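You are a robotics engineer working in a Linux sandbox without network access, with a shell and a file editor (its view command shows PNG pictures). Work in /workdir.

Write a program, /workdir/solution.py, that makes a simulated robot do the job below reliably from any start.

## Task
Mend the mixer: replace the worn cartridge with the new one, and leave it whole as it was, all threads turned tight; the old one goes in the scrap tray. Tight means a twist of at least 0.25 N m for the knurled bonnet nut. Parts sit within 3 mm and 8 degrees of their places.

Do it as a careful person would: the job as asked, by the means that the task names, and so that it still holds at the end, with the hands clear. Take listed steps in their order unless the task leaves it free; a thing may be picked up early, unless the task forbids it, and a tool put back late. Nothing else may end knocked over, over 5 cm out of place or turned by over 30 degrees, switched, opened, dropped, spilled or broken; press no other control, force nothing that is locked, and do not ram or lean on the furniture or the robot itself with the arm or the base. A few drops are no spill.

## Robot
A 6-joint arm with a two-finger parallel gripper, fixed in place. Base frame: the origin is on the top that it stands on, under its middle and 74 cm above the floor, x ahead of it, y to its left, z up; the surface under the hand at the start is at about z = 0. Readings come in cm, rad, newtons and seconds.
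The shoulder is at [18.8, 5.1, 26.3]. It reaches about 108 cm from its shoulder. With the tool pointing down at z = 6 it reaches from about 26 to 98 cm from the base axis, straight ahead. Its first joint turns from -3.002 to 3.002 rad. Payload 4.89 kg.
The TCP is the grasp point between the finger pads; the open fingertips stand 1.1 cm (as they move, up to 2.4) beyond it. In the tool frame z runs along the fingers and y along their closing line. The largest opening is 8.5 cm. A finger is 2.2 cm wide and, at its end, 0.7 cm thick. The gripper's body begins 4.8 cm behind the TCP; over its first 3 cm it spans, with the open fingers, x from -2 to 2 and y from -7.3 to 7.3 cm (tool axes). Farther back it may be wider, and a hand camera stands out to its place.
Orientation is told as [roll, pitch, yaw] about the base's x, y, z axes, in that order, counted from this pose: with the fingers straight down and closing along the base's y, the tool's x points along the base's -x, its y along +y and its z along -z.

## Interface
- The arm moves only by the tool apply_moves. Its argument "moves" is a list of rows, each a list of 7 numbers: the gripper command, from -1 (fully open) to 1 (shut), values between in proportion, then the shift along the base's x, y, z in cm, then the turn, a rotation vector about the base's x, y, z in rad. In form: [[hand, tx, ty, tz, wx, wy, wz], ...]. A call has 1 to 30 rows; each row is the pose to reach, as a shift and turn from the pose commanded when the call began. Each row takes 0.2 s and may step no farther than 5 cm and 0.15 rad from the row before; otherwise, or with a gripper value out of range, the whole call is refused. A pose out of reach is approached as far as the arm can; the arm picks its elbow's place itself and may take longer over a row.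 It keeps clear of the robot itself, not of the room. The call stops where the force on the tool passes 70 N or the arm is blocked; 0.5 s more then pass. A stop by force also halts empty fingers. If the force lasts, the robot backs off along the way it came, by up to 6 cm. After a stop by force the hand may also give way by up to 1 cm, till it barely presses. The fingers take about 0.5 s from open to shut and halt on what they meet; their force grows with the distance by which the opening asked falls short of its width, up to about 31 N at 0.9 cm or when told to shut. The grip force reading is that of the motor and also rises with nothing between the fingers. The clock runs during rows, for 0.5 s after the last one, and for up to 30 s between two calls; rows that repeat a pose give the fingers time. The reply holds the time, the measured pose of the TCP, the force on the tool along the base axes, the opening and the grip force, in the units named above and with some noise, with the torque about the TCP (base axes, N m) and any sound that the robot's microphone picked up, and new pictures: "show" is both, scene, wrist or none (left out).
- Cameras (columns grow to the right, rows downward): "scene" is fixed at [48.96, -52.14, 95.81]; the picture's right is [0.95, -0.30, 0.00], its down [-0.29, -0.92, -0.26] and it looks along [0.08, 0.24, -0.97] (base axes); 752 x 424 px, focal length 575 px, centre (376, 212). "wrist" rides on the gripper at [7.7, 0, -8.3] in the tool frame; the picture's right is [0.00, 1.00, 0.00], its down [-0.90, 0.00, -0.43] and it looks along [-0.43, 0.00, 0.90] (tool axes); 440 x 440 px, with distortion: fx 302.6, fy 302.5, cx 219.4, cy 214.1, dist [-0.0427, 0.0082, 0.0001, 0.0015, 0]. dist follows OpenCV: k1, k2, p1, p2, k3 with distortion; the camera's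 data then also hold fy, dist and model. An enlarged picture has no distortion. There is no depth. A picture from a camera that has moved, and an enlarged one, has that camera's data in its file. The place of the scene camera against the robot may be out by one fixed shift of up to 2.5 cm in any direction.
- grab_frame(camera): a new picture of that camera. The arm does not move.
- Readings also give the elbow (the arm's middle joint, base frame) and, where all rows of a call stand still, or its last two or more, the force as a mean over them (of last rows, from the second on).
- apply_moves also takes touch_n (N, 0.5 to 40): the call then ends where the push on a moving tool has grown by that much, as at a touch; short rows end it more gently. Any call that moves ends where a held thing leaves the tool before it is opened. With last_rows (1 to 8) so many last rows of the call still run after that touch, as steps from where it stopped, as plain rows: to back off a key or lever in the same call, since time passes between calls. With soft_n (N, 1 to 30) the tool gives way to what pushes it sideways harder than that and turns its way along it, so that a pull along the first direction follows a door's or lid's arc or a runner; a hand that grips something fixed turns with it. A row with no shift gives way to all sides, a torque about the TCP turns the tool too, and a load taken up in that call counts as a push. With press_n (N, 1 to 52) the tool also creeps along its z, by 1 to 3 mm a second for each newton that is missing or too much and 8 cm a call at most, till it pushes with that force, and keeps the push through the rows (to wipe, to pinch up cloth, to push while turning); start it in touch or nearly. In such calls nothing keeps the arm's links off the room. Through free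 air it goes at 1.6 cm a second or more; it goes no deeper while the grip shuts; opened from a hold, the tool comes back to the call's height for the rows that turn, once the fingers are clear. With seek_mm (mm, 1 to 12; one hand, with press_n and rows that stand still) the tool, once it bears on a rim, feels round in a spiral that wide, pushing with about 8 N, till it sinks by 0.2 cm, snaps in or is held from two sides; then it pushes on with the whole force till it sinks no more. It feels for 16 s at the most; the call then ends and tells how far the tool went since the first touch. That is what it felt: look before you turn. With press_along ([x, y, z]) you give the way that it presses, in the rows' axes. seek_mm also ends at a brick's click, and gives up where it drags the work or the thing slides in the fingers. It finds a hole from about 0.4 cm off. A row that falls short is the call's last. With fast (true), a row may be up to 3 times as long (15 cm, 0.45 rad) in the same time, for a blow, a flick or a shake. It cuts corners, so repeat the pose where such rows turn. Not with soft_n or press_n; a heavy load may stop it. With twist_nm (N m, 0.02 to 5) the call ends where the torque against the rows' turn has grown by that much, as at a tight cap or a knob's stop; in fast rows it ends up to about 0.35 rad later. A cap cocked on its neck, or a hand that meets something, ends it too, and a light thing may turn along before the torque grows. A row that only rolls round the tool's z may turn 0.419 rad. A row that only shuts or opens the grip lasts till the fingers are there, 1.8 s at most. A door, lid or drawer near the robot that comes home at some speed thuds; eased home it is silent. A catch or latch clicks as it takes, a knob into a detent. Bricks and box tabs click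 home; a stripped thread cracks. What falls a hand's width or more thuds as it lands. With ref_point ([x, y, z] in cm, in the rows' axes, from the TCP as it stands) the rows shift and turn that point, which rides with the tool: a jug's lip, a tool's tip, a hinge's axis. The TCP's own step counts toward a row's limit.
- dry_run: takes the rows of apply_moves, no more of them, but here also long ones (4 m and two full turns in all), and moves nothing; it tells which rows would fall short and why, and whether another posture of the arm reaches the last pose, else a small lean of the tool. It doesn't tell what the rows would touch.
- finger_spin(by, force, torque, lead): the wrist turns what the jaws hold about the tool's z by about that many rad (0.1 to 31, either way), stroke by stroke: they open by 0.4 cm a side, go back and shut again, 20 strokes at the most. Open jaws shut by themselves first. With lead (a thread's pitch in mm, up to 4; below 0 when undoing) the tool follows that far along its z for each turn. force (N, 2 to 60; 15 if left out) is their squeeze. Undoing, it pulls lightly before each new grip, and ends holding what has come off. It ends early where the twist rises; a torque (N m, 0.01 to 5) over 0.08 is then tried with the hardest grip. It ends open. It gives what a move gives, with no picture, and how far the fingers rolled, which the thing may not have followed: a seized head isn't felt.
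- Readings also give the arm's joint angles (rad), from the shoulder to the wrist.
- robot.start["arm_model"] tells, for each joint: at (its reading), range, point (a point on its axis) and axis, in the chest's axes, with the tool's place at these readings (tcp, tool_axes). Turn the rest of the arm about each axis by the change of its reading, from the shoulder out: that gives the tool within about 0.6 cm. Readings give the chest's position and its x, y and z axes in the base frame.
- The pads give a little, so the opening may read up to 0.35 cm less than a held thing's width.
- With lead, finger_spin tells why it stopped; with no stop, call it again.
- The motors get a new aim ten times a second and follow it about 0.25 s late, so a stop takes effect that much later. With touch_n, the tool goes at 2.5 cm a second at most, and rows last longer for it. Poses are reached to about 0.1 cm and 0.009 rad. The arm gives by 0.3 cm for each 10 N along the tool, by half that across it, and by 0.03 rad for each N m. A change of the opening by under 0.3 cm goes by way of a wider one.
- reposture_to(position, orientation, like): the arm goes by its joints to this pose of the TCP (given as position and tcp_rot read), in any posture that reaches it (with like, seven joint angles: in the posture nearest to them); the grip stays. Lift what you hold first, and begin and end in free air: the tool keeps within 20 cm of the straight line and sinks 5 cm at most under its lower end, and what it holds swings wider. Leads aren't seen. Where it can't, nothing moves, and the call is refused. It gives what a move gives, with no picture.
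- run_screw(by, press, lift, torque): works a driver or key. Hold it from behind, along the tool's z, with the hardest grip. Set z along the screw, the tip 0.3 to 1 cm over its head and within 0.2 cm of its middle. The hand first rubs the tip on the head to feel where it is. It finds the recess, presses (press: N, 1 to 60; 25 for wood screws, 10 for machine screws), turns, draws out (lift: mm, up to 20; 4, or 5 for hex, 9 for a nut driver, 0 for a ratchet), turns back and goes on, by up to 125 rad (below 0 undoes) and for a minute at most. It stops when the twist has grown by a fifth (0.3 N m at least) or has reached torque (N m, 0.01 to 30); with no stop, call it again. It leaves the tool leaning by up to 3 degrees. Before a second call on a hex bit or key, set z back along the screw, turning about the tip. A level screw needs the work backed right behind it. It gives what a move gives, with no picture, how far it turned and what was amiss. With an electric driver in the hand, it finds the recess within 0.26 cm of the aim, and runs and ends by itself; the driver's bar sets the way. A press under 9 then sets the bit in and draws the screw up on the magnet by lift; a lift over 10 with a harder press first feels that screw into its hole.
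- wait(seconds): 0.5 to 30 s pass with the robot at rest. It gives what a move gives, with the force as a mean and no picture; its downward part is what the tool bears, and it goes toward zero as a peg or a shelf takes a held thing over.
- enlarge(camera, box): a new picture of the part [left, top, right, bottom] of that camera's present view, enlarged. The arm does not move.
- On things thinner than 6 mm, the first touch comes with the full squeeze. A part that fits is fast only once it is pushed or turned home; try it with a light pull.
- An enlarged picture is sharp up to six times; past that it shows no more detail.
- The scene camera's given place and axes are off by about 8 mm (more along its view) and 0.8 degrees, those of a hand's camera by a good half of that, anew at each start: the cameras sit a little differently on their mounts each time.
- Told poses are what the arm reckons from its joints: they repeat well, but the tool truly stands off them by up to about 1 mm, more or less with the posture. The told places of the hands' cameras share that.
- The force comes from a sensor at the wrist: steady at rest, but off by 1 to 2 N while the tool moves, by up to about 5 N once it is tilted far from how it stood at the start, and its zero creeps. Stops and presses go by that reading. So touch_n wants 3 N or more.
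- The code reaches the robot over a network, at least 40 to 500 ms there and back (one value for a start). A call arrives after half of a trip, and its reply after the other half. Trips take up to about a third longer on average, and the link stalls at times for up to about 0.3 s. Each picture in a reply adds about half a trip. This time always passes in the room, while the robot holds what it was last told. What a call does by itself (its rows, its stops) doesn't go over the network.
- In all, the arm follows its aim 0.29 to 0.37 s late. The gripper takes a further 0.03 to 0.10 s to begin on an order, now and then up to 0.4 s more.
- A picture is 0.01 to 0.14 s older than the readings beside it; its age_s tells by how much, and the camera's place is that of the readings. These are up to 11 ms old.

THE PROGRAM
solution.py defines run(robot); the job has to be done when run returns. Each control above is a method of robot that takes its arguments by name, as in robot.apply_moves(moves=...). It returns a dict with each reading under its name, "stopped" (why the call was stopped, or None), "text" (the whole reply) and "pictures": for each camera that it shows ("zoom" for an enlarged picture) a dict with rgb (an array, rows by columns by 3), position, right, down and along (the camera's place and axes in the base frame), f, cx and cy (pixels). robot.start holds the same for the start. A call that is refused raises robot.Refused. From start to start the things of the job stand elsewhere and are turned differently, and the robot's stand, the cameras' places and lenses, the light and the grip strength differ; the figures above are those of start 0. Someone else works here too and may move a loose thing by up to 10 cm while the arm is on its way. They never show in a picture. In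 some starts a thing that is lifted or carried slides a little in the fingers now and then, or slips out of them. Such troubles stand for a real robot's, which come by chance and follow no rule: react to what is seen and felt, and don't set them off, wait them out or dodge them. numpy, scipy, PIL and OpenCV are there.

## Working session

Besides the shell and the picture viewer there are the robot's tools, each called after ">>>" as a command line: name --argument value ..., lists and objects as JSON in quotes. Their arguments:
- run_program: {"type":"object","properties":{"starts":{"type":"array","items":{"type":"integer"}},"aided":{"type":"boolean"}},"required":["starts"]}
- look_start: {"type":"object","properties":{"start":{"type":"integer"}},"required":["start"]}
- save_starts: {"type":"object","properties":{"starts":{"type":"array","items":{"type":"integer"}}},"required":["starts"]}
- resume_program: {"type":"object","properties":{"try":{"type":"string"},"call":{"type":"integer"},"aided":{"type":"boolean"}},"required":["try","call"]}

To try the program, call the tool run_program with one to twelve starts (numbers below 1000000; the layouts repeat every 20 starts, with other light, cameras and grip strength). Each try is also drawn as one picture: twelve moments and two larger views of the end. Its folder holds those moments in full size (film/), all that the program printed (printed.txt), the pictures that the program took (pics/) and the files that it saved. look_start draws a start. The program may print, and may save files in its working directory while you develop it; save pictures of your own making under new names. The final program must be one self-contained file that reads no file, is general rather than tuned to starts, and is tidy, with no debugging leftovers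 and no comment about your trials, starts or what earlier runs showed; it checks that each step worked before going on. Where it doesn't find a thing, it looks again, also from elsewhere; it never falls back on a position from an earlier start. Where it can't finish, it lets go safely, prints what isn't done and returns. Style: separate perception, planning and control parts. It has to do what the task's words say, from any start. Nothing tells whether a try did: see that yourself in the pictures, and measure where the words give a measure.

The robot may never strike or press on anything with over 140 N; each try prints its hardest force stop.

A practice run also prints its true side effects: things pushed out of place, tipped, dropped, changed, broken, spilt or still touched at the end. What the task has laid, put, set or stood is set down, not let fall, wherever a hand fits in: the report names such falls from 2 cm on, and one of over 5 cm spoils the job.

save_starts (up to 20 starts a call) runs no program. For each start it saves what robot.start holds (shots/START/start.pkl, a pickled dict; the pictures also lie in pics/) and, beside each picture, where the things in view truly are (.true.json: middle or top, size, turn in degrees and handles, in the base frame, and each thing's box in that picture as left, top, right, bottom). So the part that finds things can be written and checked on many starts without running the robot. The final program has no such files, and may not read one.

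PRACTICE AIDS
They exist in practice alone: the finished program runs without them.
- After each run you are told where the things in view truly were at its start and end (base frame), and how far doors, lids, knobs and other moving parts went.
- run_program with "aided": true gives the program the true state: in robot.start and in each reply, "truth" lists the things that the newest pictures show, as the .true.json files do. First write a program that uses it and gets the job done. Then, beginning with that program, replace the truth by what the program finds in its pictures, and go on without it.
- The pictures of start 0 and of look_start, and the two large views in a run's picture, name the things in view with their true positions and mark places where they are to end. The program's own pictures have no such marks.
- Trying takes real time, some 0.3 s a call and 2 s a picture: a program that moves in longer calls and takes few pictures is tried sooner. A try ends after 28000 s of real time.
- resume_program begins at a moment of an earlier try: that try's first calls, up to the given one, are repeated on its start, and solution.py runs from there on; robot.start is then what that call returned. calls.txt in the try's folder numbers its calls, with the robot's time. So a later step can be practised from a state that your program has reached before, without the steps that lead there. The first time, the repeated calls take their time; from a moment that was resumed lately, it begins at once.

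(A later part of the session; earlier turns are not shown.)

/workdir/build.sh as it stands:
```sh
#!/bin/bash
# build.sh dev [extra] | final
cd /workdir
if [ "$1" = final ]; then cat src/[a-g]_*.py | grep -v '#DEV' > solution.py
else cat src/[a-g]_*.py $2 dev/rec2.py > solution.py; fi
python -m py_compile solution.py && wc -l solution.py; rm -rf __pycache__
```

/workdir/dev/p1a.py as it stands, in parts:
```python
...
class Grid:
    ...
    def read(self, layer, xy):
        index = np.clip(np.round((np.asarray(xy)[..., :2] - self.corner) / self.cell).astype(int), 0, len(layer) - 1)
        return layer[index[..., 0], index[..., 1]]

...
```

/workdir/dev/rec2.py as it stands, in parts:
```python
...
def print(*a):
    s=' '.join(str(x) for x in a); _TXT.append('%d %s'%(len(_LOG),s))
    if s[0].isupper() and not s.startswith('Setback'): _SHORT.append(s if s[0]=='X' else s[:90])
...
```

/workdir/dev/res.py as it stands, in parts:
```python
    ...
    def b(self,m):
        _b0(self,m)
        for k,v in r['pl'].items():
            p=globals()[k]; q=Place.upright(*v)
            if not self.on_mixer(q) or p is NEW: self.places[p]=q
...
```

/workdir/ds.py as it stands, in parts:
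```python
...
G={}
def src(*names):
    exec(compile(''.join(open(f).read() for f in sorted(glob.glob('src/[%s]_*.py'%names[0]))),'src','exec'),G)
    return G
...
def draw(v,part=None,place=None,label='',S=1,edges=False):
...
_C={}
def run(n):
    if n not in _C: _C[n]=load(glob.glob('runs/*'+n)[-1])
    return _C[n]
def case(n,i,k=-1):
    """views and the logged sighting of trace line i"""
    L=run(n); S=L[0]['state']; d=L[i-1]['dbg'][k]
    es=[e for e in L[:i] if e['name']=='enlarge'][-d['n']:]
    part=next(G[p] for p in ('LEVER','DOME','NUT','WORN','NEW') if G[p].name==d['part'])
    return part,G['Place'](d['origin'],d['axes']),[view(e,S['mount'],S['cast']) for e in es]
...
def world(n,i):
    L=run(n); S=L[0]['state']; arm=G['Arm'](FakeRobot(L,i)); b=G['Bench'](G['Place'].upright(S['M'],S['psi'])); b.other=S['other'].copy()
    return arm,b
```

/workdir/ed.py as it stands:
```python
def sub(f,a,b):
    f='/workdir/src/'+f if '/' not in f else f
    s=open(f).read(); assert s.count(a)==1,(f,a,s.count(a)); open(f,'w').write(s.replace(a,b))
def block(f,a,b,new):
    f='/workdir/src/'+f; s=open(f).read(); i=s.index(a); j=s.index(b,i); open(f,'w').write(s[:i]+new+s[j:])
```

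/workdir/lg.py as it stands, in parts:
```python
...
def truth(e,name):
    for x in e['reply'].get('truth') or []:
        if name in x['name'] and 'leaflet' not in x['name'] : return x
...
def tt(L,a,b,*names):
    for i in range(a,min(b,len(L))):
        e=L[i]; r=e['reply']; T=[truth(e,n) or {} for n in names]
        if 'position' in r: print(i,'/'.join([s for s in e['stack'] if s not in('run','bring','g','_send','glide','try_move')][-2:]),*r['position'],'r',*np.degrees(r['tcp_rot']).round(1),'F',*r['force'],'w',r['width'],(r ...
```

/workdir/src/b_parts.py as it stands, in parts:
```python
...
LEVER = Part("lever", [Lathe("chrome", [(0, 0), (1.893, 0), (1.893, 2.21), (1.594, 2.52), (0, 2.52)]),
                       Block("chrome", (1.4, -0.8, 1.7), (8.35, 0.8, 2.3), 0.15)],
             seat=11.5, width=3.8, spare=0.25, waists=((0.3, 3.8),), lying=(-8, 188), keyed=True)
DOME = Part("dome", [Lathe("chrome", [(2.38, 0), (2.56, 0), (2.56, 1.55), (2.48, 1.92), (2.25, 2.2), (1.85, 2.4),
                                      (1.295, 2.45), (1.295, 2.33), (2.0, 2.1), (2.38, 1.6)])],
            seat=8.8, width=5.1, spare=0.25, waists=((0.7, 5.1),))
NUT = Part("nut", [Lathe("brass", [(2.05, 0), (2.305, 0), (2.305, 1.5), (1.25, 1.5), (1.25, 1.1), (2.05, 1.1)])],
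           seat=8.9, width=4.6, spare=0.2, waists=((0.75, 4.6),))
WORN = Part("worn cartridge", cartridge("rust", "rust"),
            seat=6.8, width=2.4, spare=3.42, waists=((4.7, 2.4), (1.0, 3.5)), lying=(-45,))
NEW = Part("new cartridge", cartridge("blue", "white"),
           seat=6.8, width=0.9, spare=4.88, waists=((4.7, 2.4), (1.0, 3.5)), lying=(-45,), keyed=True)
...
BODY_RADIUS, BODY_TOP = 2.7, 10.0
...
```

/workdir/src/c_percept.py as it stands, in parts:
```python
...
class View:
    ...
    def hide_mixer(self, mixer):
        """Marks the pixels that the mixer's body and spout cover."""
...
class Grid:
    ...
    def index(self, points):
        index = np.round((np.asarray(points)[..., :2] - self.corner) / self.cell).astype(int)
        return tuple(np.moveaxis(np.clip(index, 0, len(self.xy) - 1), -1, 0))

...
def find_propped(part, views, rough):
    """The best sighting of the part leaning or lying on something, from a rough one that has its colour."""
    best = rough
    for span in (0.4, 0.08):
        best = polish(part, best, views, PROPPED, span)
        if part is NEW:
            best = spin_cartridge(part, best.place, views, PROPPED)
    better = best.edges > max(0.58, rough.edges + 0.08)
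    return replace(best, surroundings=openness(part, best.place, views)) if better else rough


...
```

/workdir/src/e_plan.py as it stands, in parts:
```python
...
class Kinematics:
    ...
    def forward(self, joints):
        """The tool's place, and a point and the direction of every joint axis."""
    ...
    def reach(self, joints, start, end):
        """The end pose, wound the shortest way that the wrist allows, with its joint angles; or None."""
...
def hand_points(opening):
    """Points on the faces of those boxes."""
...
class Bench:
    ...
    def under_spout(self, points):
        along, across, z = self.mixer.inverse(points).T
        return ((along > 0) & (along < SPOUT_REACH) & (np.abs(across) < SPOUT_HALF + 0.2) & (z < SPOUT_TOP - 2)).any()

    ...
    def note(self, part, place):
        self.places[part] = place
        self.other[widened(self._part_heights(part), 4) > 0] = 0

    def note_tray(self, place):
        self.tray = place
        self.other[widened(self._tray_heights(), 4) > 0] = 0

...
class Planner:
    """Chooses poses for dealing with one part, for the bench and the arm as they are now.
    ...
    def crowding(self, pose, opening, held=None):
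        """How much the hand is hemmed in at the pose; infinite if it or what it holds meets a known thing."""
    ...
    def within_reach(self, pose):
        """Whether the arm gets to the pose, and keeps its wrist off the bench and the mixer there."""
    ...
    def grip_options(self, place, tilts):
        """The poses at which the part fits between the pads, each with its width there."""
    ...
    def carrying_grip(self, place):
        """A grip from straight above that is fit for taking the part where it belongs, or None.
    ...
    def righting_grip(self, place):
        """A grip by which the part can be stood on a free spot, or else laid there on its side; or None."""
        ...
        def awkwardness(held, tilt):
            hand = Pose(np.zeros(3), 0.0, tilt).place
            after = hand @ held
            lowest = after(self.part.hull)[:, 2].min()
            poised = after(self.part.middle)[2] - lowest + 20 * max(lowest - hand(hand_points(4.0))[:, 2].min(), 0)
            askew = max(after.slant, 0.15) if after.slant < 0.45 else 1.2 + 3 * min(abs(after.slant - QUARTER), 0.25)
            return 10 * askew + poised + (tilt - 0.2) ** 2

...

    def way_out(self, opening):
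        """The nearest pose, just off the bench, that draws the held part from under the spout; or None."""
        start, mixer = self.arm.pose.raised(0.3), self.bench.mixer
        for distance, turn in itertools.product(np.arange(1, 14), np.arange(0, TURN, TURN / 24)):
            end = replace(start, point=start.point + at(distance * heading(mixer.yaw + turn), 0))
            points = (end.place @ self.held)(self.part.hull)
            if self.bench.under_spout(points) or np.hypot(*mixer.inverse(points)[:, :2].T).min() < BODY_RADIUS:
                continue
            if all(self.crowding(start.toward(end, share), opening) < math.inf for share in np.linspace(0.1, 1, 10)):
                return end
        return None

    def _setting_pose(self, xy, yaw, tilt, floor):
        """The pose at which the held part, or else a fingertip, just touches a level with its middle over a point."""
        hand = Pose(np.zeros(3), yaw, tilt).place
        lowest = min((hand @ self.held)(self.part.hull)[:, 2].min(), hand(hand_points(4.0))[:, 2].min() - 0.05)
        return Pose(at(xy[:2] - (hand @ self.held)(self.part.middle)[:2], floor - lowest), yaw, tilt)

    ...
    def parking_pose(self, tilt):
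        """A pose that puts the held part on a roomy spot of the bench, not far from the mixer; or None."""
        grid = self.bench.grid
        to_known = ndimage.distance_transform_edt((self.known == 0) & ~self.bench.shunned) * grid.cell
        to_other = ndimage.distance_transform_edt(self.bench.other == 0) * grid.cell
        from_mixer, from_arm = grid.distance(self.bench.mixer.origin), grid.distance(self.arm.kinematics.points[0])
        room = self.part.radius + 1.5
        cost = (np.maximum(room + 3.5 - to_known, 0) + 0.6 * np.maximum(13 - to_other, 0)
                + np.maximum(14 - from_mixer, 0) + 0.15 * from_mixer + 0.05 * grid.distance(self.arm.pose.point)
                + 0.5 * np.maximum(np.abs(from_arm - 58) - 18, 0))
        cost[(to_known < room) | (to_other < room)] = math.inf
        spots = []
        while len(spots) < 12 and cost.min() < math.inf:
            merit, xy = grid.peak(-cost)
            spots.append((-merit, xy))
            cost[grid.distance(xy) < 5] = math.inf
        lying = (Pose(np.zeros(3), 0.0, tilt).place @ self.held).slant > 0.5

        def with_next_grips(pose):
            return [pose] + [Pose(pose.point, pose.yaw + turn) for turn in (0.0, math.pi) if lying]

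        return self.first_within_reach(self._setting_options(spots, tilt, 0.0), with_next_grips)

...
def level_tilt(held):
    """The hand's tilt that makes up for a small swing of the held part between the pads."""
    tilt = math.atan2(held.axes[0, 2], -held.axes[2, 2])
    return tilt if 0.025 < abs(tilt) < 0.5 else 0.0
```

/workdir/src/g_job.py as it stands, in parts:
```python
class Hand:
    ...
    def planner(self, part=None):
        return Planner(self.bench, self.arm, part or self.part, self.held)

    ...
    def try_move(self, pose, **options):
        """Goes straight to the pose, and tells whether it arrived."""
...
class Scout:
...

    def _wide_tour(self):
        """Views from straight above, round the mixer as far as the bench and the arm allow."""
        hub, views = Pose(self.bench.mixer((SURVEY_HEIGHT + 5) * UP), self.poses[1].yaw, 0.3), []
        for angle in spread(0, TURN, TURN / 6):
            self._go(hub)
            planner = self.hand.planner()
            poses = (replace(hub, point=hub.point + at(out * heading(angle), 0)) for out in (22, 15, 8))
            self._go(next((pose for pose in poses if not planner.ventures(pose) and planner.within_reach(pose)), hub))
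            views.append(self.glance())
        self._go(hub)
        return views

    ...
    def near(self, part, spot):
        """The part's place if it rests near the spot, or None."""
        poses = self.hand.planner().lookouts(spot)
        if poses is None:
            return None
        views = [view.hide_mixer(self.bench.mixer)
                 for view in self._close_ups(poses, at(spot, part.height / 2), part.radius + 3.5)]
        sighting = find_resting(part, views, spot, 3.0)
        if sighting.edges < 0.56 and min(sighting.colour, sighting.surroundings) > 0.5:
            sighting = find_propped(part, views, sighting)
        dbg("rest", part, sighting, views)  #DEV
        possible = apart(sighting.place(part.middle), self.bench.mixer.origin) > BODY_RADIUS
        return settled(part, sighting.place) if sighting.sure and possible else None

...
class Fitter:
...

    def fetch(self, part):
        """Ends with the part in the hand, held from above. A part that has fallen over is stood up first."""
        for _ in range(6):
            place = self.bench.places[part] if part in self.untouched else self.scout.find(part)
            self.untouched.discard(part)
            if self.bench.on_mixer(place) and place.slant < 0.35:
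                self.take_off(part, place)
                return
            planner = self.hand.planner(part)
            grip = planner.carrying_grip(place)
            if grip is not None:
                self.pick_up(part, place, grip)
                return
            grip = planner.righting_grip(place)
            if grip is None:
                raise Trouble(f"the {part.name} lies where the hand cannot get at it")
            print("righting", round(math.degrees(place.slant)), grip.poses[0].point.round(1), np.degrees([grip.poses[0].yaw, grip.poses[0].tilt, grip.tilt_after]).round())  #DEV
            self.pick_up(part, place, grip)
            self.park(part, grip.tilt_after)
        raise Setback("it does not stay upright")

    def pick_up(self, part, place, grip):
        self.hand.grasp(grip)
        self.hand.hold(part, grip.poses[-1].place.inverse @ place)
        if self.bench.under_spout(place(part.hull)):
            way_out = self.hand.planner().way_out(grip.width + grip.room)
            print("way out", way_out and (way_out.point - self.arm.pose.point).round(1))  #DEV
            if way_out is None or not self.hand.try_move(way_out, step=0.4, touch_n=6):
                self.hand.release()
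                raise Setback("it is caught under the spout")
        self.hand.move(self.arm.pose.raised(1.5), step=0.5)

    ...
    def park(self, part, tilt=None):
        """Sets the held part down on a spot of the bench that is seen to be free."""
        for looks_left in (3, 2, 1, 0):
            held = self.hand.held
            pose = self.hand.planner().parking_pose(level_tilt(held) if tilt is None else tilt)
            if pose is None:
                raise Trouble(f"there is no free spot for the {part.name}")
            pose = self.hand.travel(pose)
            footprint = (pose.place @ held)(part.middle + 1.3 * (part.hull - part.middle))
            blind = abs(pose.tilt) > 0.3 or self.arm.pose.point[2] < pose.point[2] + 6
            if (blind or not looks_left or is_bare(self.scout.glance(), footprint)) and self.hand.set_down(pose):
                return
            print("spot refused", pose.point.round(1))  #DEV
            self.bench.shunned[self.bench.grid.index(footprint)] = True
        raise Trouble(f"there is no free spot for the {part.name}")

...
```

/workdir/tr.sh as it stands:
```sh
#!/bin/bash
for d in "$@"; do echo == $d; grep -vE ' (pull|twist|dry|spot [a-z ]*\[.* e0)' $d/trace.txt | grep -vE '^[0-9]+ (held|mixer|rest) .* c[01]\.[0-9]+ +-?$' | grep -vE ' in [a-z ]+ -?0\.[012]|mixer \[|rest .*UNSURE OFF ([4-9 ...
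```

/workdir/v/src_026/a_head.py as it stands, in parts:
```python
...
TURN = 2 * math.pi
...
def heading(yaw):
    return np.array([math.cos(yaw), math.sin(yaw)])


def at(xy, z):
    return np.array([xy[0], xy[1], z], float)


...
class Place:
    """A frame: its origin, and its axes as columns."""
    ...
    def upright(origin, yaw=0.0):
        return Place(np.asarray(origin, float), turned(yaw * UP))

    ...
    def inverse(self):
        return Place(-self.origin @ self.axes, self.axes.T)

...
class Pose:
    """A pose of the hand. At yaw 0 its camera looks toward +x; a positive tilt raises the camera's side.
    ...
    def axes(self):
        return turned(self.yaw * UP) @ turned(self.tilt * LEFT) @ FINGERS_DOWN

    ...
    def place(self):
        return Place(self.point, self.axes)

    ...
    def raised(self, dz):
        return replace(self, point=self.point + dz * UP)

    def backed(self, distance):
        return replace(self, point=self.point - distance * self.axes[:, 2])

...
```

>>> resume_program --try "runs/026_start153" --call 255 --aided true

```text
start 153: the program ran to its end; ended at 809 s after 172 calls; force stops 0; side effects: none; picture: runs/031_start153/film.png
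truly, at the start (base frame, cm): new cartridge middle [55.7, -8.9, 3.3], turned -35.0 degrees; chrome dome middle [40.9, -10.0, 10.0], turned 10.0 degrees; mixer lever middle [41.4, -13.2, 12.8], turned 10.0 degrees; scrap tray top [62.4, -24.5, 0.4], turned -45.0 degrees; fill valve leaflet middle [30.2, 40.1, 13.3], turned -45.0 degrees; mixer leaflet middle [65.7, 5.9, 13.3], turned -45.0 degrees
truly, at the end (base frame, cm): new cartridge middle [55.7, -8.9, 3.3], turned -35.0 degrees; knurled bonnet nut middle [46.8, -43.4, 2.3], turned 136.0 degrees; chrome dome middle [48.5, -29.6, 1.2], turned -167.0 degrees; mixer lever middle [38.5, -32.6, 1.3], turned 10.0 degrees; worn cartridge middle [40.9, -10.2, 10.1], turned 10.0 degrees; scrap tray top [62.4, -24.5, 0.4], turned -45.0 degrees; scrap tray middle [62.4, -24.5, 1.3], turned -45.0 degrees
Stopped, since there is no free spot for the nut. Not done: undo the bonnet nut; put the w cpu 17
```

```bash
cd /workdir && cut -c1-200 runs/031_start153/trace.txt | head -40; grep -c dry runs/031_start153/trace.txt; cat > t.py <<'E'
from ds import *
L=run('031_start153'); tt(L,40,75,'bonnet'); S=L[0]['state']
im=np.dstack([np.clip(S['other']*9+60*(S['other']>0),0,255),np.clip(S['known']*20+80*(S['known']>0),0,255),0*S['known']]).astype(np.uint8)
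cv2.imwrite('v/map.png',cv2.resize(im[::-1,::-1],None,fx=3,fy=3,interpolation=cv2.INTER_NEAREST))
E
python t.py
```

```text
25 mixer [ 41.01 -10.16   0.  ] -80.0
32 rest nut [ 41.16 -17.26   1.47] yaw -0.0 sl 179.6 e0.74 c0.89  
33 righting 180 [ 41.2 -17.3   2.4] [112.   0.   0.]
39 way out [ 3.8 -8.2  0.3]
42 Setback with the nut: it is caught under the spout.
50 rest nut [ 41.29 -17.37   1.46] yaw -4.6 sl 178.8 e0.77 c0.94  -
51 righting 179 [ 41.3 -17.4   2.4] [85.  0.  0.]
60 way out None
62 Setback with the nut: it is caught under the spout.
70 rest nut [ 41.63 -17.47   1.53] yaw -2.8 sl 179.5 e0.76 c0.98  -
71 righting 179 [ 41.6 -17.5   2.4] [110.   0.   0.]
79 way out [ 3.8 -8.2  0.3]
82 Setback with the nut: it is caught under the spout.
89 rest nut [ 41.71 -17.53   1.54] yaw 2.7 sl 179.4 e0.80 c0.98  
90 righting 179 [ 41.7 -17.5   2.4] [93.  0.  0.]
99 way out [ 1.4 -7.9  0.3]
108 held nut [ 0.   -0.04  0.81] yaw 2.5 sl 179.1 e0.88 c0.70  
120 rest nut [ 46.06 -42.71   1.54] yaw 0.8 sl 179.3 e0.80 c0.90  
121 righting 179 [ 46.5 -42.2   2.7] [226. -30.  60.]
136 held nut [ 0.11 -0.05  1.21] yaw 136.3 sl 90.0 e0.62 c0.92  
148 rest nut [ 42.26 -44.43   2.3 ] yaw -44.2 sl 89.9 e0.96 c0.76  
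149 righting 90 [ 41.7 -45.    3.7] [46.  0. 70.]
159 dry [ 41.9 -49.2   2. ] 0.0 1.22 would fall short: row 7, 8 (row 7: the arm would meet the robot's body; short by 0.4 cm and 0.105 rad; no clear posture reaches the last pose from here; it does wi
159 Stopped, since there is no free spot for the nut. Not done: undo the bonnet nut; put the worn cartridge in the scrap tray; fit the new cartridge; tighten the bonnet nut; fit the dome; fit the leve
165 held nut [-0.75 -0.04  1.38] yaw -44.3 sl 89.8 e0.91 c0.60  
1
40 release/fingers 41.18 -17.42 2.4 r 0.1 0.1 112.6 F 0.2 0.1 1.0 w 6.52   (None, None)
41 release/move 41.19 -17.42 7.48 r 0.1 0.1 112.6 F 0.0 -0.1 0.2 w 6.52   (None, None)
44 travel/move 41.19 -17.4 9.75 r 0.1 0.1 112.6 F -0.2 -0.2 0.2 w 8.52   (None, None)
45 travel/move 41.19 -17.36 18.53 r 0.1 0.1 112.6 F 0.1 -0.3 0.4 w 8.52   (None, None)
47 _close_ups/roll 41.2 -17.38 18.5 r 0.1 0.0 -53.7 F 0.1 -0.2 0.5 w 8.52   (None, None)
48 _close_ups/roll 41.21 -17.39 18.52 r 0.1 0.2 -157.3 F -0.2 0.2 0.8 w 8.52   (None, None)
51 travel/move 41.21 -17.37 16.76 r -0.1 0.3 7.2 F -0.3 0.1 1.5 w 6.4   (None, None)
52 travel/move 41.25 -17.38 15.91 r -0.1 0.0 85.7 F -0.2 -0.1 1.5 w 6.4   (None, None)
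53 grasp/<genexpr> 41.25 -17.31 4.03 r -0.1 0.0 85.6 F -0.2 -0.1 1.5 w 6.4   (None, None)
54 grasp/<genexpr> 41.24 -17.33 2.41 r -0.1 0.0 85.6 F 0.0 -0.4 1.5 w 6.4   (None, None)
55 grasp/settle 41.24 -17.33 2.42 r -0.1 0.0 85.6 F 0.0 0.0 1.4 w 6.4   (None, None)
56 grasp/settle 41.32 -17.4 2.44 r -0.1 0.0 85.6 F -0.2 0.2 1.2 w 6.4   (None, None)
57 grasp/settle 41.25 -17.34 2.42 r -0.1 0.0 85.0 F 0.0 0.1 1.0 w 6.4   (None, None)
58 squeeze/fingers 41.49 -17.35 2.54 r 0.5 -0.1 85.4 F 9.2 1.4 3.0 w 4.84   (41.4, -17.3, 0.8, -40.0, 179)
59 squeeze/fingers 41.58 -17.38 2.56 r 0.6 0.3 85.5 F 10.8 2.4 3.1 w 4.68   (41.5, -17.3, 0.8, -40.0, 180)
60 release/fingers 41.58 -17.38 2.55 r 0.6 0.3 85.4 F -0.1 -0.4 0.9 w 6.52   (None, None)
61 release/move 41.27 -17.34 7.41 r 0.3 -0.1 84.9 F 0.0 0.0 0.6 w 6.52   (None, None)
64 travel/move 41.25 -17.32 9.63 r 0.3 -0.1 84.9 F 0.0 -0.4 0.6 w 8.52   (None, None)
65 travel/move 41.55 -17.36 18.5 r 0.2 -0.1 84.9 F -0.3 -0.1 0.8 w 8.52   (None, None)
67 _close_ups/roll 41.55 -17.37 18.47 r 0.2 -0.2 -81.0 F -0.3 -0.5 0.8 w 8.52   (None, None)
68 _close_ups/roll 41.55 -17.38 18.45 r 0.3 0.1 174.8 F 0.1 -0.2 0.7 w 8.52   (None, None)
71 travel/move 41.57 -17.37 17.05 r 0.1 -0.2 -18.0 F 0.2 -0.1 1.3 w 6.44   (None, None)
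72 travel/move 41.65 -17.47 15.95 r 0.3 0.0 109.6 F 0.1 -0.3 1.7 w 6.44   (None, None)
73 grasp/<genexpr> 41.61 -17.43 4.02 r 0.3 0.0 109.5 F 0.1 -0.4 1.3 w 6.44   (None, None)
74 grasp/<genexpr> 41.61 -17.46 2.41 r 0.3 0.0 109.5 F -0.1 -0.3 1.7 w 6.44   (None, None)
```

View /workdir/v/map.png

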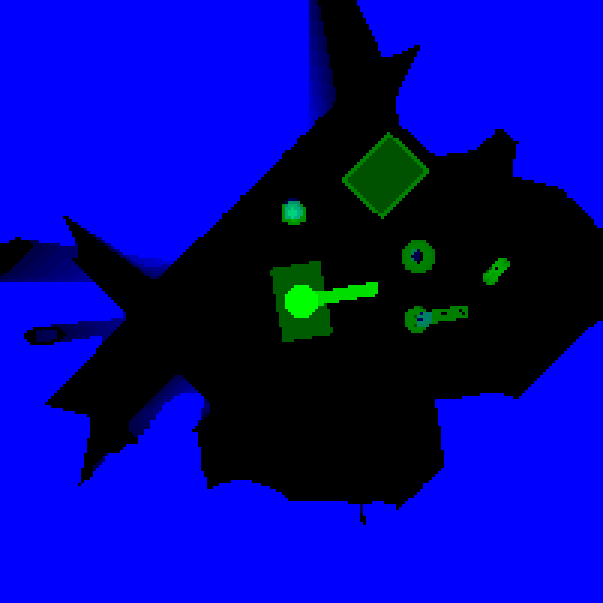

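```bash
cd /workdir && cat > t.py <<'E'
from ds import *
src('a-g'); G['print']=lambda *a:None; globals().update({k:G[k] for k in 'Place Pose Planner LEVER DOME NUT NEW WORN'.split()})
n='031_start153'; arm,b=world(n,158); p,pl,vs=case(n,148); pl=G['settled'](p,pl)
b.places[LEVER]=Place.upright([37.9,-29.4,0],-1.396); b.places[DOME]=Place.upright([48.5,-29.6,0]); b.places[NEW]=Place.upright([55.7,-8.9,0]); b.note_tray(Place.upright([62.4,-24.5,0],.785)); b.note(p,pl)
q=Pose(np.array([41.7,-45,3.7]),math.radians(46)); P=Planner(b,arm,p,q.place.inverse@pl); print(arm.joints,arm.pose)
rows={}
def wr(pose):
    r=arm.reach(pose); k='L'
    if r:
        c=np.vstack([arm.kinematics.forward(r[1])[1][3:-1],pose.backed(24).point]); l=np.linspace(c[:-1],c[1:],8).reshape(-1,3)
        k='%.0f/%.0f'%(l[:,2].min(),(l[:,2]-P.under_wrist[b.grid.index(l)]).min())
    rows.setdefault(tuple((pose.place@P.held)(p.middle)[:2].round(0).tolist()),{})[round(math.degrees(pose.yaw))%360]=k; return False
P.within_reach=wr; P.parking_pose(1.22)
for s,r in rows.items(): print(s,' '.join('%d:%s'%x for x in sorted(r.items())))
E
python t.py; cut -d' ' -f1 v/th.txt | sort | uniq -c; grep -E '^(FALSE|MISSED)' v/th.txt
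```

```text
[-1.134  0.59   0.     1.946  2.531  1.574 -1.929] Pose(point=array([ 41.71, -44.96,   5.17]), yaw=0.7960000000000003, tilt=0.0)
(46.0, -48.0) 16:10/-6 46:10/-6 76:2/-5 166:4/-13 196:10/-6 226:10/-6 256:10/-6 286:10/-6 316:L 346:10/-6
(46.0, -53.0) 16:10/-6 46:10/-6 76:2/-5 106:L 136:1/-15 166:4/-12 196:10/-6 226:10/-6 256:10/-6 286:L 316:L 346:10/-6
(46.0, 3.0) 16:10/-6 46:10/-6 76:10/-6 106:10/-6 136:2/-14 166:L 196:L
(51.0, -42.0) 226:10/-6 256:10/3 286:10/-6 316:10/-6 346:10/-6
(41.0, -50.0) 16:10/-6 46:10/7 136:1/-15 166:5/-11 196:10/-6 226:10/-6 256:10/-6 286:10/4 316:10/-6 346:10/-6
(42.0, -45.0) 16:10/-6 196:10/-6 226:10/-6 256:10/-6 286:10/-6 316:10/-6 346:10/-6
(51.0, -47.0) 16:10/-6 46:10/-6 196:10/-6 226:10/-6 256:10/3 286:L 316:L 346:10/-6
(55.0, -38.0) 226:10/-6 256:10/-6 286:10/-6 316:L 346:10/-6
(30.0, -19.0) 106:L 136:L 166:L 196:10/-6 226:10/-6 256:10/-6
(46.0, -43.0) 16:10/-6 226:10/-6 256:10/-6 286:10/-6 316:10/-6 346:10/-6
(37.0, -45.0) 166:8/-8 196:10/-6 226:10/-6 256:10/-6 286:10/-6 316:10/-6 346:10/-6
      2 FALSE
    122 RIGHT
     59 none
      1 tried
FALSE 026 151 64 dome was False e0.11 off 2.8 > e0.48 c0.98 s0.99 off 0.43 1 10
FALSE 026 151 78 dome was True e0.80 off 0.1 > e0.59 c0.96 s0.77 off 0.43 0 10
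```

```bash
cd /workdir && python - <<'E'
from ed import *
block('e_plan.py','    def way_out(','    def _setting_pose(','''    def way_out(self):
        """The pose, just off the bench, that draws the held part from under the spout most freely."""
        start, mixer, options = self.arm.pose.raised(0.3), self.bench.mixer, []
        hand, load = start.place(hand_points(round(self.arm.width, 1))), (start.place @ self.held)(self.part.hull)
        for turn in np.arange(0, TURN, TURN / 48):
            way = at(heading(mixer.yaw + turn), 0)
            distance = next(cm for cm in itertools.count(1) if not self.bench.under_spout(load + cm * way))
            shifts = np.linspace(0, distance * way, 10)[:, None]
            grazes = (hand[:, 2] < self.solid[self.bench.grid.index(hand + shifts)]).sum()
            grazes += (np.linalg.norm(mixer.inverse(load + shifts)[..., :2], axis=-1) < BODY_RADIUS).sum()
            options.append((distance + grazes, replace(start, point=start.point + distance * way)))
        return min(options, key=lambda entry: entry[0])[1]

''')
sub('e_plan.py','len(spots) < 12','len(spots) < 18')
sub('g_job.py','''            way_out = self.hand.planner().way_out(grip.width + grip.room)
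            print("way out", way_out and (way_out.point - self.arm.pose.point).round(1))  #DEV
            if way_out is None or not self.hand.try_move(way_out, step=0.4, touch_n=6):
''','''            print("way out", (self.hand.planner().way_out().point - self.arm.pose.point).round(1))  #DEV
            if not self.hand.try_move(self.hand.planner().way_out(), step=0.4, touch_n=8):
''')
sub('g_job.py','sighting.edges < 0.56','sighting.edges < 0.62')
s=open('src/g_job.py').read().replace('_wide_tour','wide_tour'); open('src/g_job.py','w').write(s)
sub('g_job.py','''            planner = self.hand.planner(part)
            grip = planner.carrying_grip(place)
''','''            grip = self.hand.planner(part).carrying_grip(place)
''')
sub('g_job.py','''            grip = planner.righting_grip(place)
''','''            grip = self.plan(part, Planner.righting_grip, place)
''')
sub('g_job.py','''            held = self.hand.held
            pose = self.hand.planner().parking_pose(level_tilt(held) if tilt is None else tilt)
''','''            pose = self.plan(part, Planner.parking_pose, level_tilt(self.hand.held) if tilt is None else tilt)
''')
sub('g_job.py','''            footprint = (pose.place @ held)(''','''            footprint = (pose.place @ self.hand.held)(''')
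sub('g_job.py','''    def fetch(self, part):''','''    def plan(self, part, question, *details):
        """Asks the planner. Where it finds no way, more of the bench is looked at and it is asked again."""
        answer = question(self.hand.planner(part), *details)
        if answer is None:
            self.scout.wide_tour()
            answer = question(self.hand.planner(part), *details)
        return answer

    def fetch(self, part):''')
E
./build.sh dev dev/res.py
```

```text
2004 solution.py
```

>>> resume_program --try "runs/026_start153" --call 255 --aided true

```text
start 153: the program ran to its end; ended at 1487 s after 533 calls; force stops 0; side effects: none; picture: runs/032_start153/film.png
truly, at the start (base frame, cm): new cartridge middle [55.7, -8.9, 3.3], turned -35.0 degrees; chrome dome middle [40.9, -10.0, 10.0], turned 10.0 degrees; mixer lever middle [41.4, -13.2, 12.8], turned 10.0 degrees; scrap tray top [62.4, -24.5, 0.4], turned -45.0 degrees; fill valve leaflet middle [30.2, 40.1, 13.3], turned -45.0 degrees; mixer leaflet middle [65.7, 5.9, 13.3], turned -45.0 degrees
truly, at the end (base frame, cm): chrome dome middle [40.9, -10.0, 10.0], turned 10.0 degrees; mixer lever middle [41.4, -13.2, 12.8], turned 9.0 degrees; worn cartridge middle [62.4, -24.5, 3.7], turned 11.0 degrees; scrap tray top [62.4, -24.5, 0.4], turned -45.0 degrees; mixer leaflet middle [65.7, 5.9, 13.3], turned -45.0 degrees; scrap tray middle [62.4, -24.5, 1.3], turned -45.0 degrees
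The mixer is mended. cpu 71
```

>>> resume_program --try "runs/026_start154" --call 49 --aided true

```text
start 154: the program ran to its end; ended at 361 s after 105 calls; force stops 0; side effects: none; picture: runs/033_start154/film.png
truly, at the start (base frame, cm): new cartridge middle [64.1, -31.5, 3.3], turned 55.0 degrees; chrome dome middle [47.9, -31.3, 10.0], turned 10.0 degrees; mixer lever middle [48.5, -34.5, 12.8], turned 10.0 degrees; scrap tray top [53.3, -43.1, 0.4], turned -5.0 degrees
truly, at the end (base frame, cm): new cartridge middle [64.1, -31.5, 3.3], turned 55.0 degrees; knurled bonnet nut middle [47.9, -31.3, 9.6], turned 10.0 degrees; chrome dome middle [47.9, -31.3, 10.0], turned 10.0 degrees; mixer lever middle [41.5, -31.7, 1.8], turned -49.0 degrees; worn cartridge middle [48.0, -31.4, 10.1], turned 10.0 degrees; scrap tray top [53.3, -43.1, 0.4], turned -5.0 degrees; scrap tray middle [53.3, -43.1, 1.3], turned -5.0 degrees; mixer leaflet middle [77.8, -19.4, 13.3], turned -49.0 degrees
Stopped, since the lever is nowhere to be seen. Not done: take off the lever; take off the cpu 129
```

>>> resume_program --try "runs/026_start155" --call 330 --aided true

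```text
start 155: the program ran to its end; ended at 1195 s after 242 calls; force stops 0; side effects: none; picture: runs/034_start155/film.png
truly, at the start (base frame, cm): new cartridge middle [51.4, -30.2, 3.3], turned -30.0 degrees; chrome dome middle [40.9, -24.2, 10.0], turned 10.0 degrees; mixer lever middle [41.4, -27.4, 12.8], turned 10.0 degrees; scrap tray top [62.4, -38.7, 0.4], turned -45.0 degrees; mixer leaflet middle [68.2, -17.7, 13.3], turned -51.0 degrees
truly, at the end (base frame, cm): chrome dome middle [40.9, -24.2, 10.0], turned 10.0 degrees; mixer lever middle [41.5, -27.4, 12.8], turned 11.0 degrees; worn cartridge middle [63.5, -39.5, 3.7], turned -126.0 degrees; scrap tray top [63.7, -39.5, 0.4], turned -40.0 degrees; mixer leaflet middle [68.2, -17.7, 13.3], turned -51.0 degrees; scrap tray middle [63.7, -39.5, 1.3], turned -40.0 degrees
The mixer is mended. cpu 73
```

>>> resume_program --try "runs/026_start157" --call 98 --aided true

```text
start 157: the program ran to its end; ended at 844 s after 407 calls; force stops 0; side effects: none; picture: runs/035_start157/film.png
truly, at the start (base frame, cm): new cartridge middle [51.6, -17.0, 3.3], turned -147.0 degrees; chrome dome middle [40.9, -24.2, 10.0], turned 10.0 degrees; mixer lever middle [41.4, -27.4, 12.8], turned 10.0 degrees; scrap tray top [59.9, -31.9, 0.4], turned 90.0 degrees; scrap tray middle [59.9, -31.9, 1.3], turned 90.0 degrees; mixer leaflet middle [65.9, -6.1, 13.3], turned -42.0 degrees
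truly, at the end (base frame, cm): chrome dome middle [40.9, -24.2, 10.0], turned 10.0 degrees; mixer lever middle [41.4, -27.4, 12.8], turned 9.0 degrees; worn cartridge middle [59.9, -31.7, 3.7], turned 10.0 degrees; scrap tray top [59.9, -31.9, 0.4], turned 90.0 degrees; scrap tray middle [59.9, -31.9, 1.3], turned 90.0 degrees; mixer leaflet middle [65.9, -6.1, 13.3], turned -42.0 degrees
The mixer is mended. cpu 63
```

```bash
cd /workdir && ./tr.sh runs/032_* runs/034_* runs/035_*; sed 's/  */ /g' runs/033_start154/trace.txt | cut -c1-150; cat > t.py <<'E'
from ds import *
src('a-g'); G['print']=lambda *a:None
ims=[]; n='033_start154'; L=run(n)
for i in [i+1 for i,e in enumerate(L) if any(d['kind']=='rest' for d in e.get('dbg',[]))][:3]:
    arm,b=world(n,i); p,pl,vs=case(n,i); vs=[v.hide_mixer(b.mixer) for v in vs]; print(i,G['openness'](p,pl,vs))
    ims+=[cv2.resize(draw(v,p,pl,'%s %d'%(n[-3:],i),edges=True),(440,440)) for v in vs]
cv2.imwrite('v/u153.png',np.vstack([np.hstack(ims[0::2]),np.hstack(ims[1::2])]))
E
python t.py
```

```text
== runs/032_start153
33 righting 179 [ 41.2 -17.3 2.4] [91. 0. 0.]
42 way out [ 3.8 -8.2 0.3]
45 nut: it is caught under the spout.
54 righting 179 [ 41.5 -17.5 2.4] [89. 0. 0.]
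63 way out [ 2.7 -8.6 0.3]
85 righting 179 [ 46.5 -42.2 2.7] [225. -30. 60.]
111 righting 90 [ 41.7 -45.4 3.7] [45. 0. 70.]
152 nut: it slipped .
264 nut: it slipped .
301 in nut 0.93 []
419 lever: it slipped .
440 righting 179 [ 47.6 -31.2 3.5] [-23. -30. 60.]
467 righting 90 [ 41.1 -32.9 3.4] [276. 0. 70.]
497 lever: it slipped .
519 in lever 1.57 []
530 The mixer is mended.
== runs/034_start155
32 righting 21 [ 41. -26.5 16.3] [-78. 20. 0.]
118 in nut 0.91 []
239 The mixer is mended.
== runs/035_start157
33 righting 90 [ 29.2 -40.2 3.3] [-68. 10. 10.]
58 righting 91 [ 29.7 -41.6 3.5] [142. 0. 70.]
240 held new c [0. 0.04 7.6 ] yaw -79.8 sl 0.2 e0.86 c0.97 OFF 0.3 true [40.9, -24.2, 21.1] tilt 0
285 in nut 0.89 []
404 The mixer is mended.
25 mixer [ 47.91 -31.14 0. ] -79.9
32 rest lever [ 40.28 -28.31 1.79] yaw -48.9 sl 91.0 e0.48 c0.91 UNSURE OFF 0.4 true [41.5, -31.7, 1.8] tilt 90
40 spot lever [ 49.9 -46.6] 0.05 e0.25 c0.58
40 spot lever [ 54.4 -46.6] 0.03 e0.56 c0.11
46 rest lever [ 49.68 -45.58 2.55] yaw -5.5 sl 179.4 e0.33 c0.36 UNSURE OFF 18.2 true [41.5, -31.7, 1.8] tilt 90
52 rest lever [ 51.49 -40.4 1.91] yaw -99.1 sl 90.4 e0.21 c0.38 UNSURE OFF 14.3 true [41.5, -31.7, 1.8] tilt 90
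77 spot lever [28.9 -9.6] 0.75 e0.44 c0.89
77 spot lever [ 32.4 -12.6] 0.53 e0.34 c0.87
77 spot lever [25.4 -6.6] 0.48 e0.40 c0.88
77 spot lever [45.9 0.9] 0.46 e0.34 c0.99
77 spot lever [ 9.4 -15.6] 0.44 e0.26 c0.88
77 spot lever [ 60.4 -10.1] 0.44 e0.52 c1.00
79 ventures [28.9 -9.6 18.5]
83 rest lever [25.74 -8.57 1.97] yaw -42.5 sl 90.4 e0.31 c0.95 UNSURE OFF 24.6 true [41.5, -31.7, 1.8] tilt 90
90 rest lever [ 59.72 -10.6 2.53] yaw -51.0 sl 178.6 e0.40 c0.99 UNSURE OFF 27.5 true [41.5, -31.7, 1.8] tilt 90
92 ventures [25.4 -6.6 27.6]
97 rest lever [28.67 -9.26 2.51] yaw 164.6 sl 177.7 e0.24 c0.80 UNSURE OFF 28.2 true [41.5, -31.7, 1.8] tilt 90
102 mixer lever [ 48.55 -30.71 11.16] yaw -129.8 sl 59.8 e0.25 c0.93 UNSURE OFF 8.9 true [41.5, -31.7, 1.8] tilt 90
102 Stopped, since the lever is nowhere to be seen. Not done: take off the lever; take off the dome; undo the bonnet nut; put the worn cartridge in th
32 0.85936725
46 0.85791236
52 0.8246198
```

View /workdir/v/u153.png

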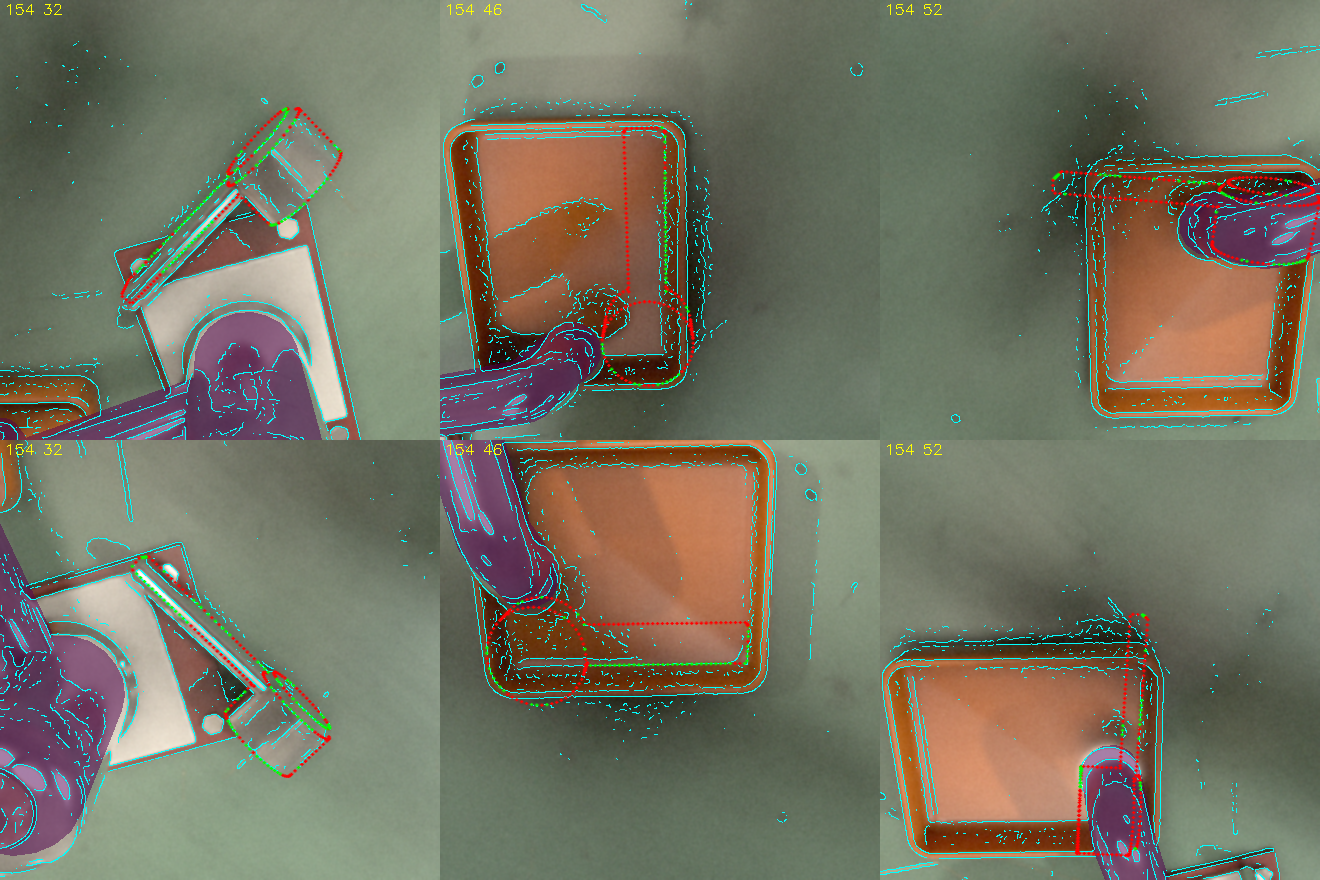

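```bash
cd /workdir && cat > te2.py <<'E'
from ds import *
import sys
from multiprocessing import Pool
from ds import _C
src('a-e'); G['print']=lambda *a:None
def job(n):
    L=run(n); S=L[0].get('state'); o=[]
    if not S: return o
    M=G['Place'].upright(S['M'],S['psi'])
    for i,e in enumerate(L):
        for d in e.get('dbg',[]):
            if d['kind']!='rest' or d['colour']<.4 or d['edges']>.6: continue
            p,pl,vs=case(n,i+1); vs=[v.hide_mixer(M) for v in vs]
            s=G['find_resting'](p,vs,pl(p.middle),3.); best=s
            t=truth(e,'bonnet' if p.name=='nut' else p.name) or dict(centre=[0,0,0],tilt=-1); off=lambda s:np.linalg.norm(s.place(p.middle)-t['centre'])+abs(math.degrees(s.place.slant)-t['tilt'])/30
            if min(s.colour,s.surroundings)>.5:
                for span in (0.4,0.08): best=G['polish'](p,best,vs,G['PROPPED'],span)
            o.append((n[:3]+':'+n[9:],i+1,p.name[:5],off(s),s.edges,s.colour,s.surroundings,off(best),best.edges,best.colour,G['openness'](p,best.place,vs)))
            print('%s %d %s off %.1f e%.2f c%.2f s%.2f > off %.1f e%.2f c%.2f s%.2f'%o[-1],flush=True)
    _C.clear(); return o
with Pool(2) as P: R=sum(P.map(job,[os.path.basename(d) for g in sys.argv[1:] for d in sorted(glob.glob('runs/'+g))],1),[])
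pickle.dump(R,open('v/te2.pkl','wb'))
E
OMP_NUM_THREADS=1 python te2.py '018*' '024*' '025*' '026*' '033*' > v/te2.txt; python - <<'E'
import pickle
R=pickle.load(open('/workdir/v/te2.pkl','rb')); F='%s %d %s off %.1f e%.2f c%.2f s%.2f > off %.1f e%.2f c%.2f s%.2f'
f=lambda r:r[8]+.5*r[9]+.4*r[10]
print('true'); [print(F%r,'%.2f'%f(r)) for r in sorted([r for r in R if r[7]<.8],key=f)[:14]]
print('false',len([r for r in R if r[7]>=.8])); [print(F%r,'%.2f'%f(r)) for r in sorted([r for r in R if r[7]>=.8],key=f)[::-1][:16]]
E
```

```text
Still running in the background as job /tmp/bash_jobs.1000/8d79d6bdd49d (pid 8144).
```

```bash
cat /tmp/bash_jobs.1000/8d79d6bdd49d/stdout
```

```text
true
033:154 32 lever off 0.4 e0.47 c0.91 s0.86 > off 0.6 e0.53 c0.91 s0.86 1.33
026:154 50 lever off 0.4 e0.47 c0.96 s0.84 > off 0.2 e0.51 c0.99 s0.84 1.34
025:138 106 lever off 0.1 e0.58 c0.86 s0.94 > off 0.1 e0.58 c0.86 s0.94 1.38
025:133 622 lever off 0.2 e0.62 c0.87 s0.86 > off 0.6 e0.64 c0.87 s0.86 1.42
025:123 458 lever off 0.2 e0.57 c0.99 s0.85 > off 0.2 e0.58 c0.99 s0.85 1.42
026:131 199 worn  off 0.4 e0.51 c0.96 s0.75 > off 0.4 e0.64 c0.98 s0.75 1.43
026:154 64 lever off 0.4 e0.59 c0.99 s0.87 > off 0.3 e0.59 c0.99 s0.88 1.44
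024:128 440 lever off 0.1 e0.58 c0.94 s0.98 > off 0.1 e0.58 c0.94 s0.98 1.44
024:134 58 lever off 0.1 e0.59 c0.98 s0.87 > off 0.2 e0.60 c0.98 s0.87 1.44
026:157 294 lever off 0.1 e0.59 c0.98 s0.91 > off 0.1 e0.59 c0.98 s0.91 1.45
025:136 96 lever off 0.2 e0.54 c0.99 s0.98 > off 0.5 e0.56 c0.99 s0.98 1.45
024:127 86 lever off 0.2 e0.59 c0.96 s0.93 > off 0.2 e0.60 c0.96 s0.93 1.45
024:124 329 new c off 0.2 e0.63 c1.00 s0.78 > off 0.2 e0.64 c1.00 s0.78 1.45
026:151 64 dome off 0.7 e0.48 c0.98 s0.99 > off 0.7 e0.57 c0.96 s1.00 1.45
false 69
025:122 64 dome off 11.9 e0.49 c0.67 s1.00 > off 12.3 e0.52 c0.87 s0.99 1.35
024:126 432 dome off 15.2 e0.16 c0.96 s0.96 > off 14.6 e0.46 c0.96 s0.94 1.32
026:132 536 lever off 14.2 e0.51 c0.94 s0.66 > off 14.3 e0.54 c0.94 s0.64 1.27
025:137 50 lever off 21.9 e0.39 c0.92 s0.87 > off 21.6 e0.39 c0.93 s0.87 1.20
025:136 191 lever off 93.5 e0.38 c0.79 s0.75 > off 91.2 e0.49 c0.78 s0.80 1.20
018:41 54 lever off 15.2 e0.33 c0.97 s0.57 > off 15.8 e0.49 c0.96 s0.56 1.19
026:155 104 lever off 5.9 e0.53 c0.56 s0.91 > off 5.9 e0.54 c0.55 s0.91 1.18
025:123 444 lever off 25.7 e0.36 c0.86 s0.82 > off 26.0 e0.41 c0.87 s0.82 1.18
024:127 678 lever off 6.4 e0.54 c0.51 s0.95 > off 6.4 e0.54 c0.51 s0.95 1.17
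026:151 565 lever off 21.0 e0.35 c0.96 s0.55 > off 21.3 e0.48 c0.96 s0.54 1.17
026:131 477 dome off 23.7 e0.41 c0.96 s0.70 > off 23.7 e0.41 c0.96 s0.70 1.17
026:152 402 lever off 16.3 e0.44 c0.83 s0.79 > off 16.3 e0.44 c0.83 s0.79 1.17
025:136 204 lever off 91.0 e0.41 c0.86 s0.75 > off 90.9 e0.43 c0.85 s0.74 1.15
018:64 50 lever off 22.8 e0.28 c0.95 s0.71 > off 22.8 e0.38 c0.99 s0.69 1.15
025:122 78 dome off 11.8 e0.29 c0.97 s0.67 > off 12.3 e0.38 c0.99 s0.67 1.14
024:127 146 lever off 4.3 e0.49 c0.55 s0.92 > off 4.3 e0.49 c0.55 s0.92 1.13
```

```bash
cd /workdir && python - <<'E'
from ed import *
sub('c_percept.py','''    better = best.edges > max(0.58, rough.edges + 0.08)
''','''    chance = 0.5 if part is LEVER else 0.58     # a round outline is more easily matched by stray edges
    better = best.edges > max(chance, rough.edges + 0.08 * rough.sure)
''')
E
./build.sh dev dev/res.py
```

```text
2005 solution.py
```

>>> resume_program --try "runs/026_start154" --call 49 --aided true

```text
start 154: the program ran to its end; ended at 877 s after 433 calls; force stops 0; side effects: none; picture: runs/036_start154/film.png
truly, at the start (base frame, cm): new cartridge middle [64.1, -31.5, 3.3], turned 55.0 degrees; chrome dome middle [47.9, -31.3, 10.0], turned 10.0 degrees; mixer lever middle [48.5, -34.5, 12.8], turned 10.0 degrees; scrap tray top [53.3, -43.1, 0.4], turned -5.0 degrees
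truly, at the end (base frame, cm): chrome dome middle [47.9, -31.3, 10.0], turned 10.0 degrees; mixer lever middle [48.5, -34.5, 12.8], turned 10.0 degrees; worn cartridge middle [54.4, -44.0, 3.7], turned 40.0 degrees; scrap tray top [53.3, -43.1, 0.4], turned -5.0 degrees; scrap tray middle [53.3, -43.1, 1.3], turned -5.0 degrees; mixer leaflet middle [77.8, -19.4, 13.3], turned -49.0 degrees
The mixer is mended. cpu 67
```

```bash
cd /workdir && ./tr.sh runs/036_*; ./build.sh final; awk 'length>120' solution.py; grep -c "_INJ\|_RES\|DEV\|truth" solution.py; cp solution.py v/final_037.py
```

```text
== runs/036_start154
32 rest lever [ 40.27 -28.31 1.78] yaw -48.7 sl 90.7 e0.50 c0.92 OFF 0.4 true [41.5, -31.7, 1.8] tilt 90
33 righting 91 [ 39.1 -28.9 3.5] [-49. -10. -10.]
59 righting 90 [ 29.9 -29.4 3.3] [-139. 10. 10.]
84 righting 89 [ 29.8 -29.3 3.4] [-140. 10. 10.]
106 rest lever [ 30.23 -28.89 1.79] yaw -49.9 sl 89.5 e0.67 c0.94 OFF 0.4 true [31.4, -32.3, 1.5] tilt 90
107 righting 89 [ 30. -29.1 3.9] [40. 0. 70.]
119 held lever [-0.55 0.08 2.11] yaw -150.0 sl 21.7 e0.64 c0.89 OFF 0.5 true [27.1, -35.0, 10.5] tilt 20
250 rest worn [ 54.28 -43.75 0.24] yaw 8.3 sl 0.1 e0.58 c0.99 OFF 0.3 true [54.4, -44.0, 3.7] tilt 0
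430 The mixer is mended.
1930 solution.py
0
```

```bash
cd /workdir && cat > t.py <<'E'
from ds import *
src('a-g'); G['print']=lambda *a:None
for n,i in (('036_start154',58),('036_start154',83),('036_start154',106)):
    arm,b=world(n,i); p,pl,vs=case(n,i); pl=G['settled'](p,pl); b.note(p,pl)
    P=G['Planner'](b,arm,p,None)
    tilts=np.radians(np.arange(-40,71,10)); Pose=G['Pose']; hp=G['hand_points']
    print(n,i,pl.axes[2].round(3))
    for pose,w in P.grip_options(pl,tilts):
        held=pose.place.inverse@pl; o=[]
        for t in tilts:
            h=Pose(np.zeros(3),0.,t).place; a=h@held; low=a(p.hull)[:,2].min()
            if a.slant<.45: o.append((round(math.degrees(t)),round(math.degrees(a.slant)),float(round(low-h(hp(4.))[:,2].min(),2)),float(round(a(p.middle)[2]-low,2))))
        if o: print(round(math.degrees(pose.yaw)),round(math.degrees(pose.tilt)),'crowd %.1f'%P.crowding(pose,w+1.8),P.within_reach(pose),o)
E
python t.py; grep dry runs/036_start154/trace.txt | cut -c1-200
```

```text
036_start154 58 [-0.116  0.993  0.004]
41 -10 crowd 0.0 True [(60, 20, 0.42, 1.7), (70, 10, 0.68, 1.5)]
41 0 crowd 0.0 True [(70, 20, 0.38, 1.7)]
036_start154 83 [-0.142  0.99   0.01 ]
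40 -10 crowd 0.0 True [(60, 19, 0.43, 1.66), (70, 9, 0.69, 1.48)]
40 0 crowd 0.0 True [(70, 19, 0.39, 1.66)]
036_start154 106 [-0.194  0.981  0.009]
40 -10 crowd 0.0 True [(60, 19, 0.43, 1.61), (70, 9, 0.69, 1.45)]
40 0 crowd 0.0 True [(70, 19, 0.39, 1.61)]
```

```bash
cd /workdir && python - <<'E'
from ed import *
sub('e_plan.py','else 1.2 + 3 * min(','else 2.4 + 3 * min(')
E
./build.sh final; cp solution.py v/final_037.py; ./build.sh dev dev/inj.py
```

```text
1930 solution.py
2014 solution.py
```

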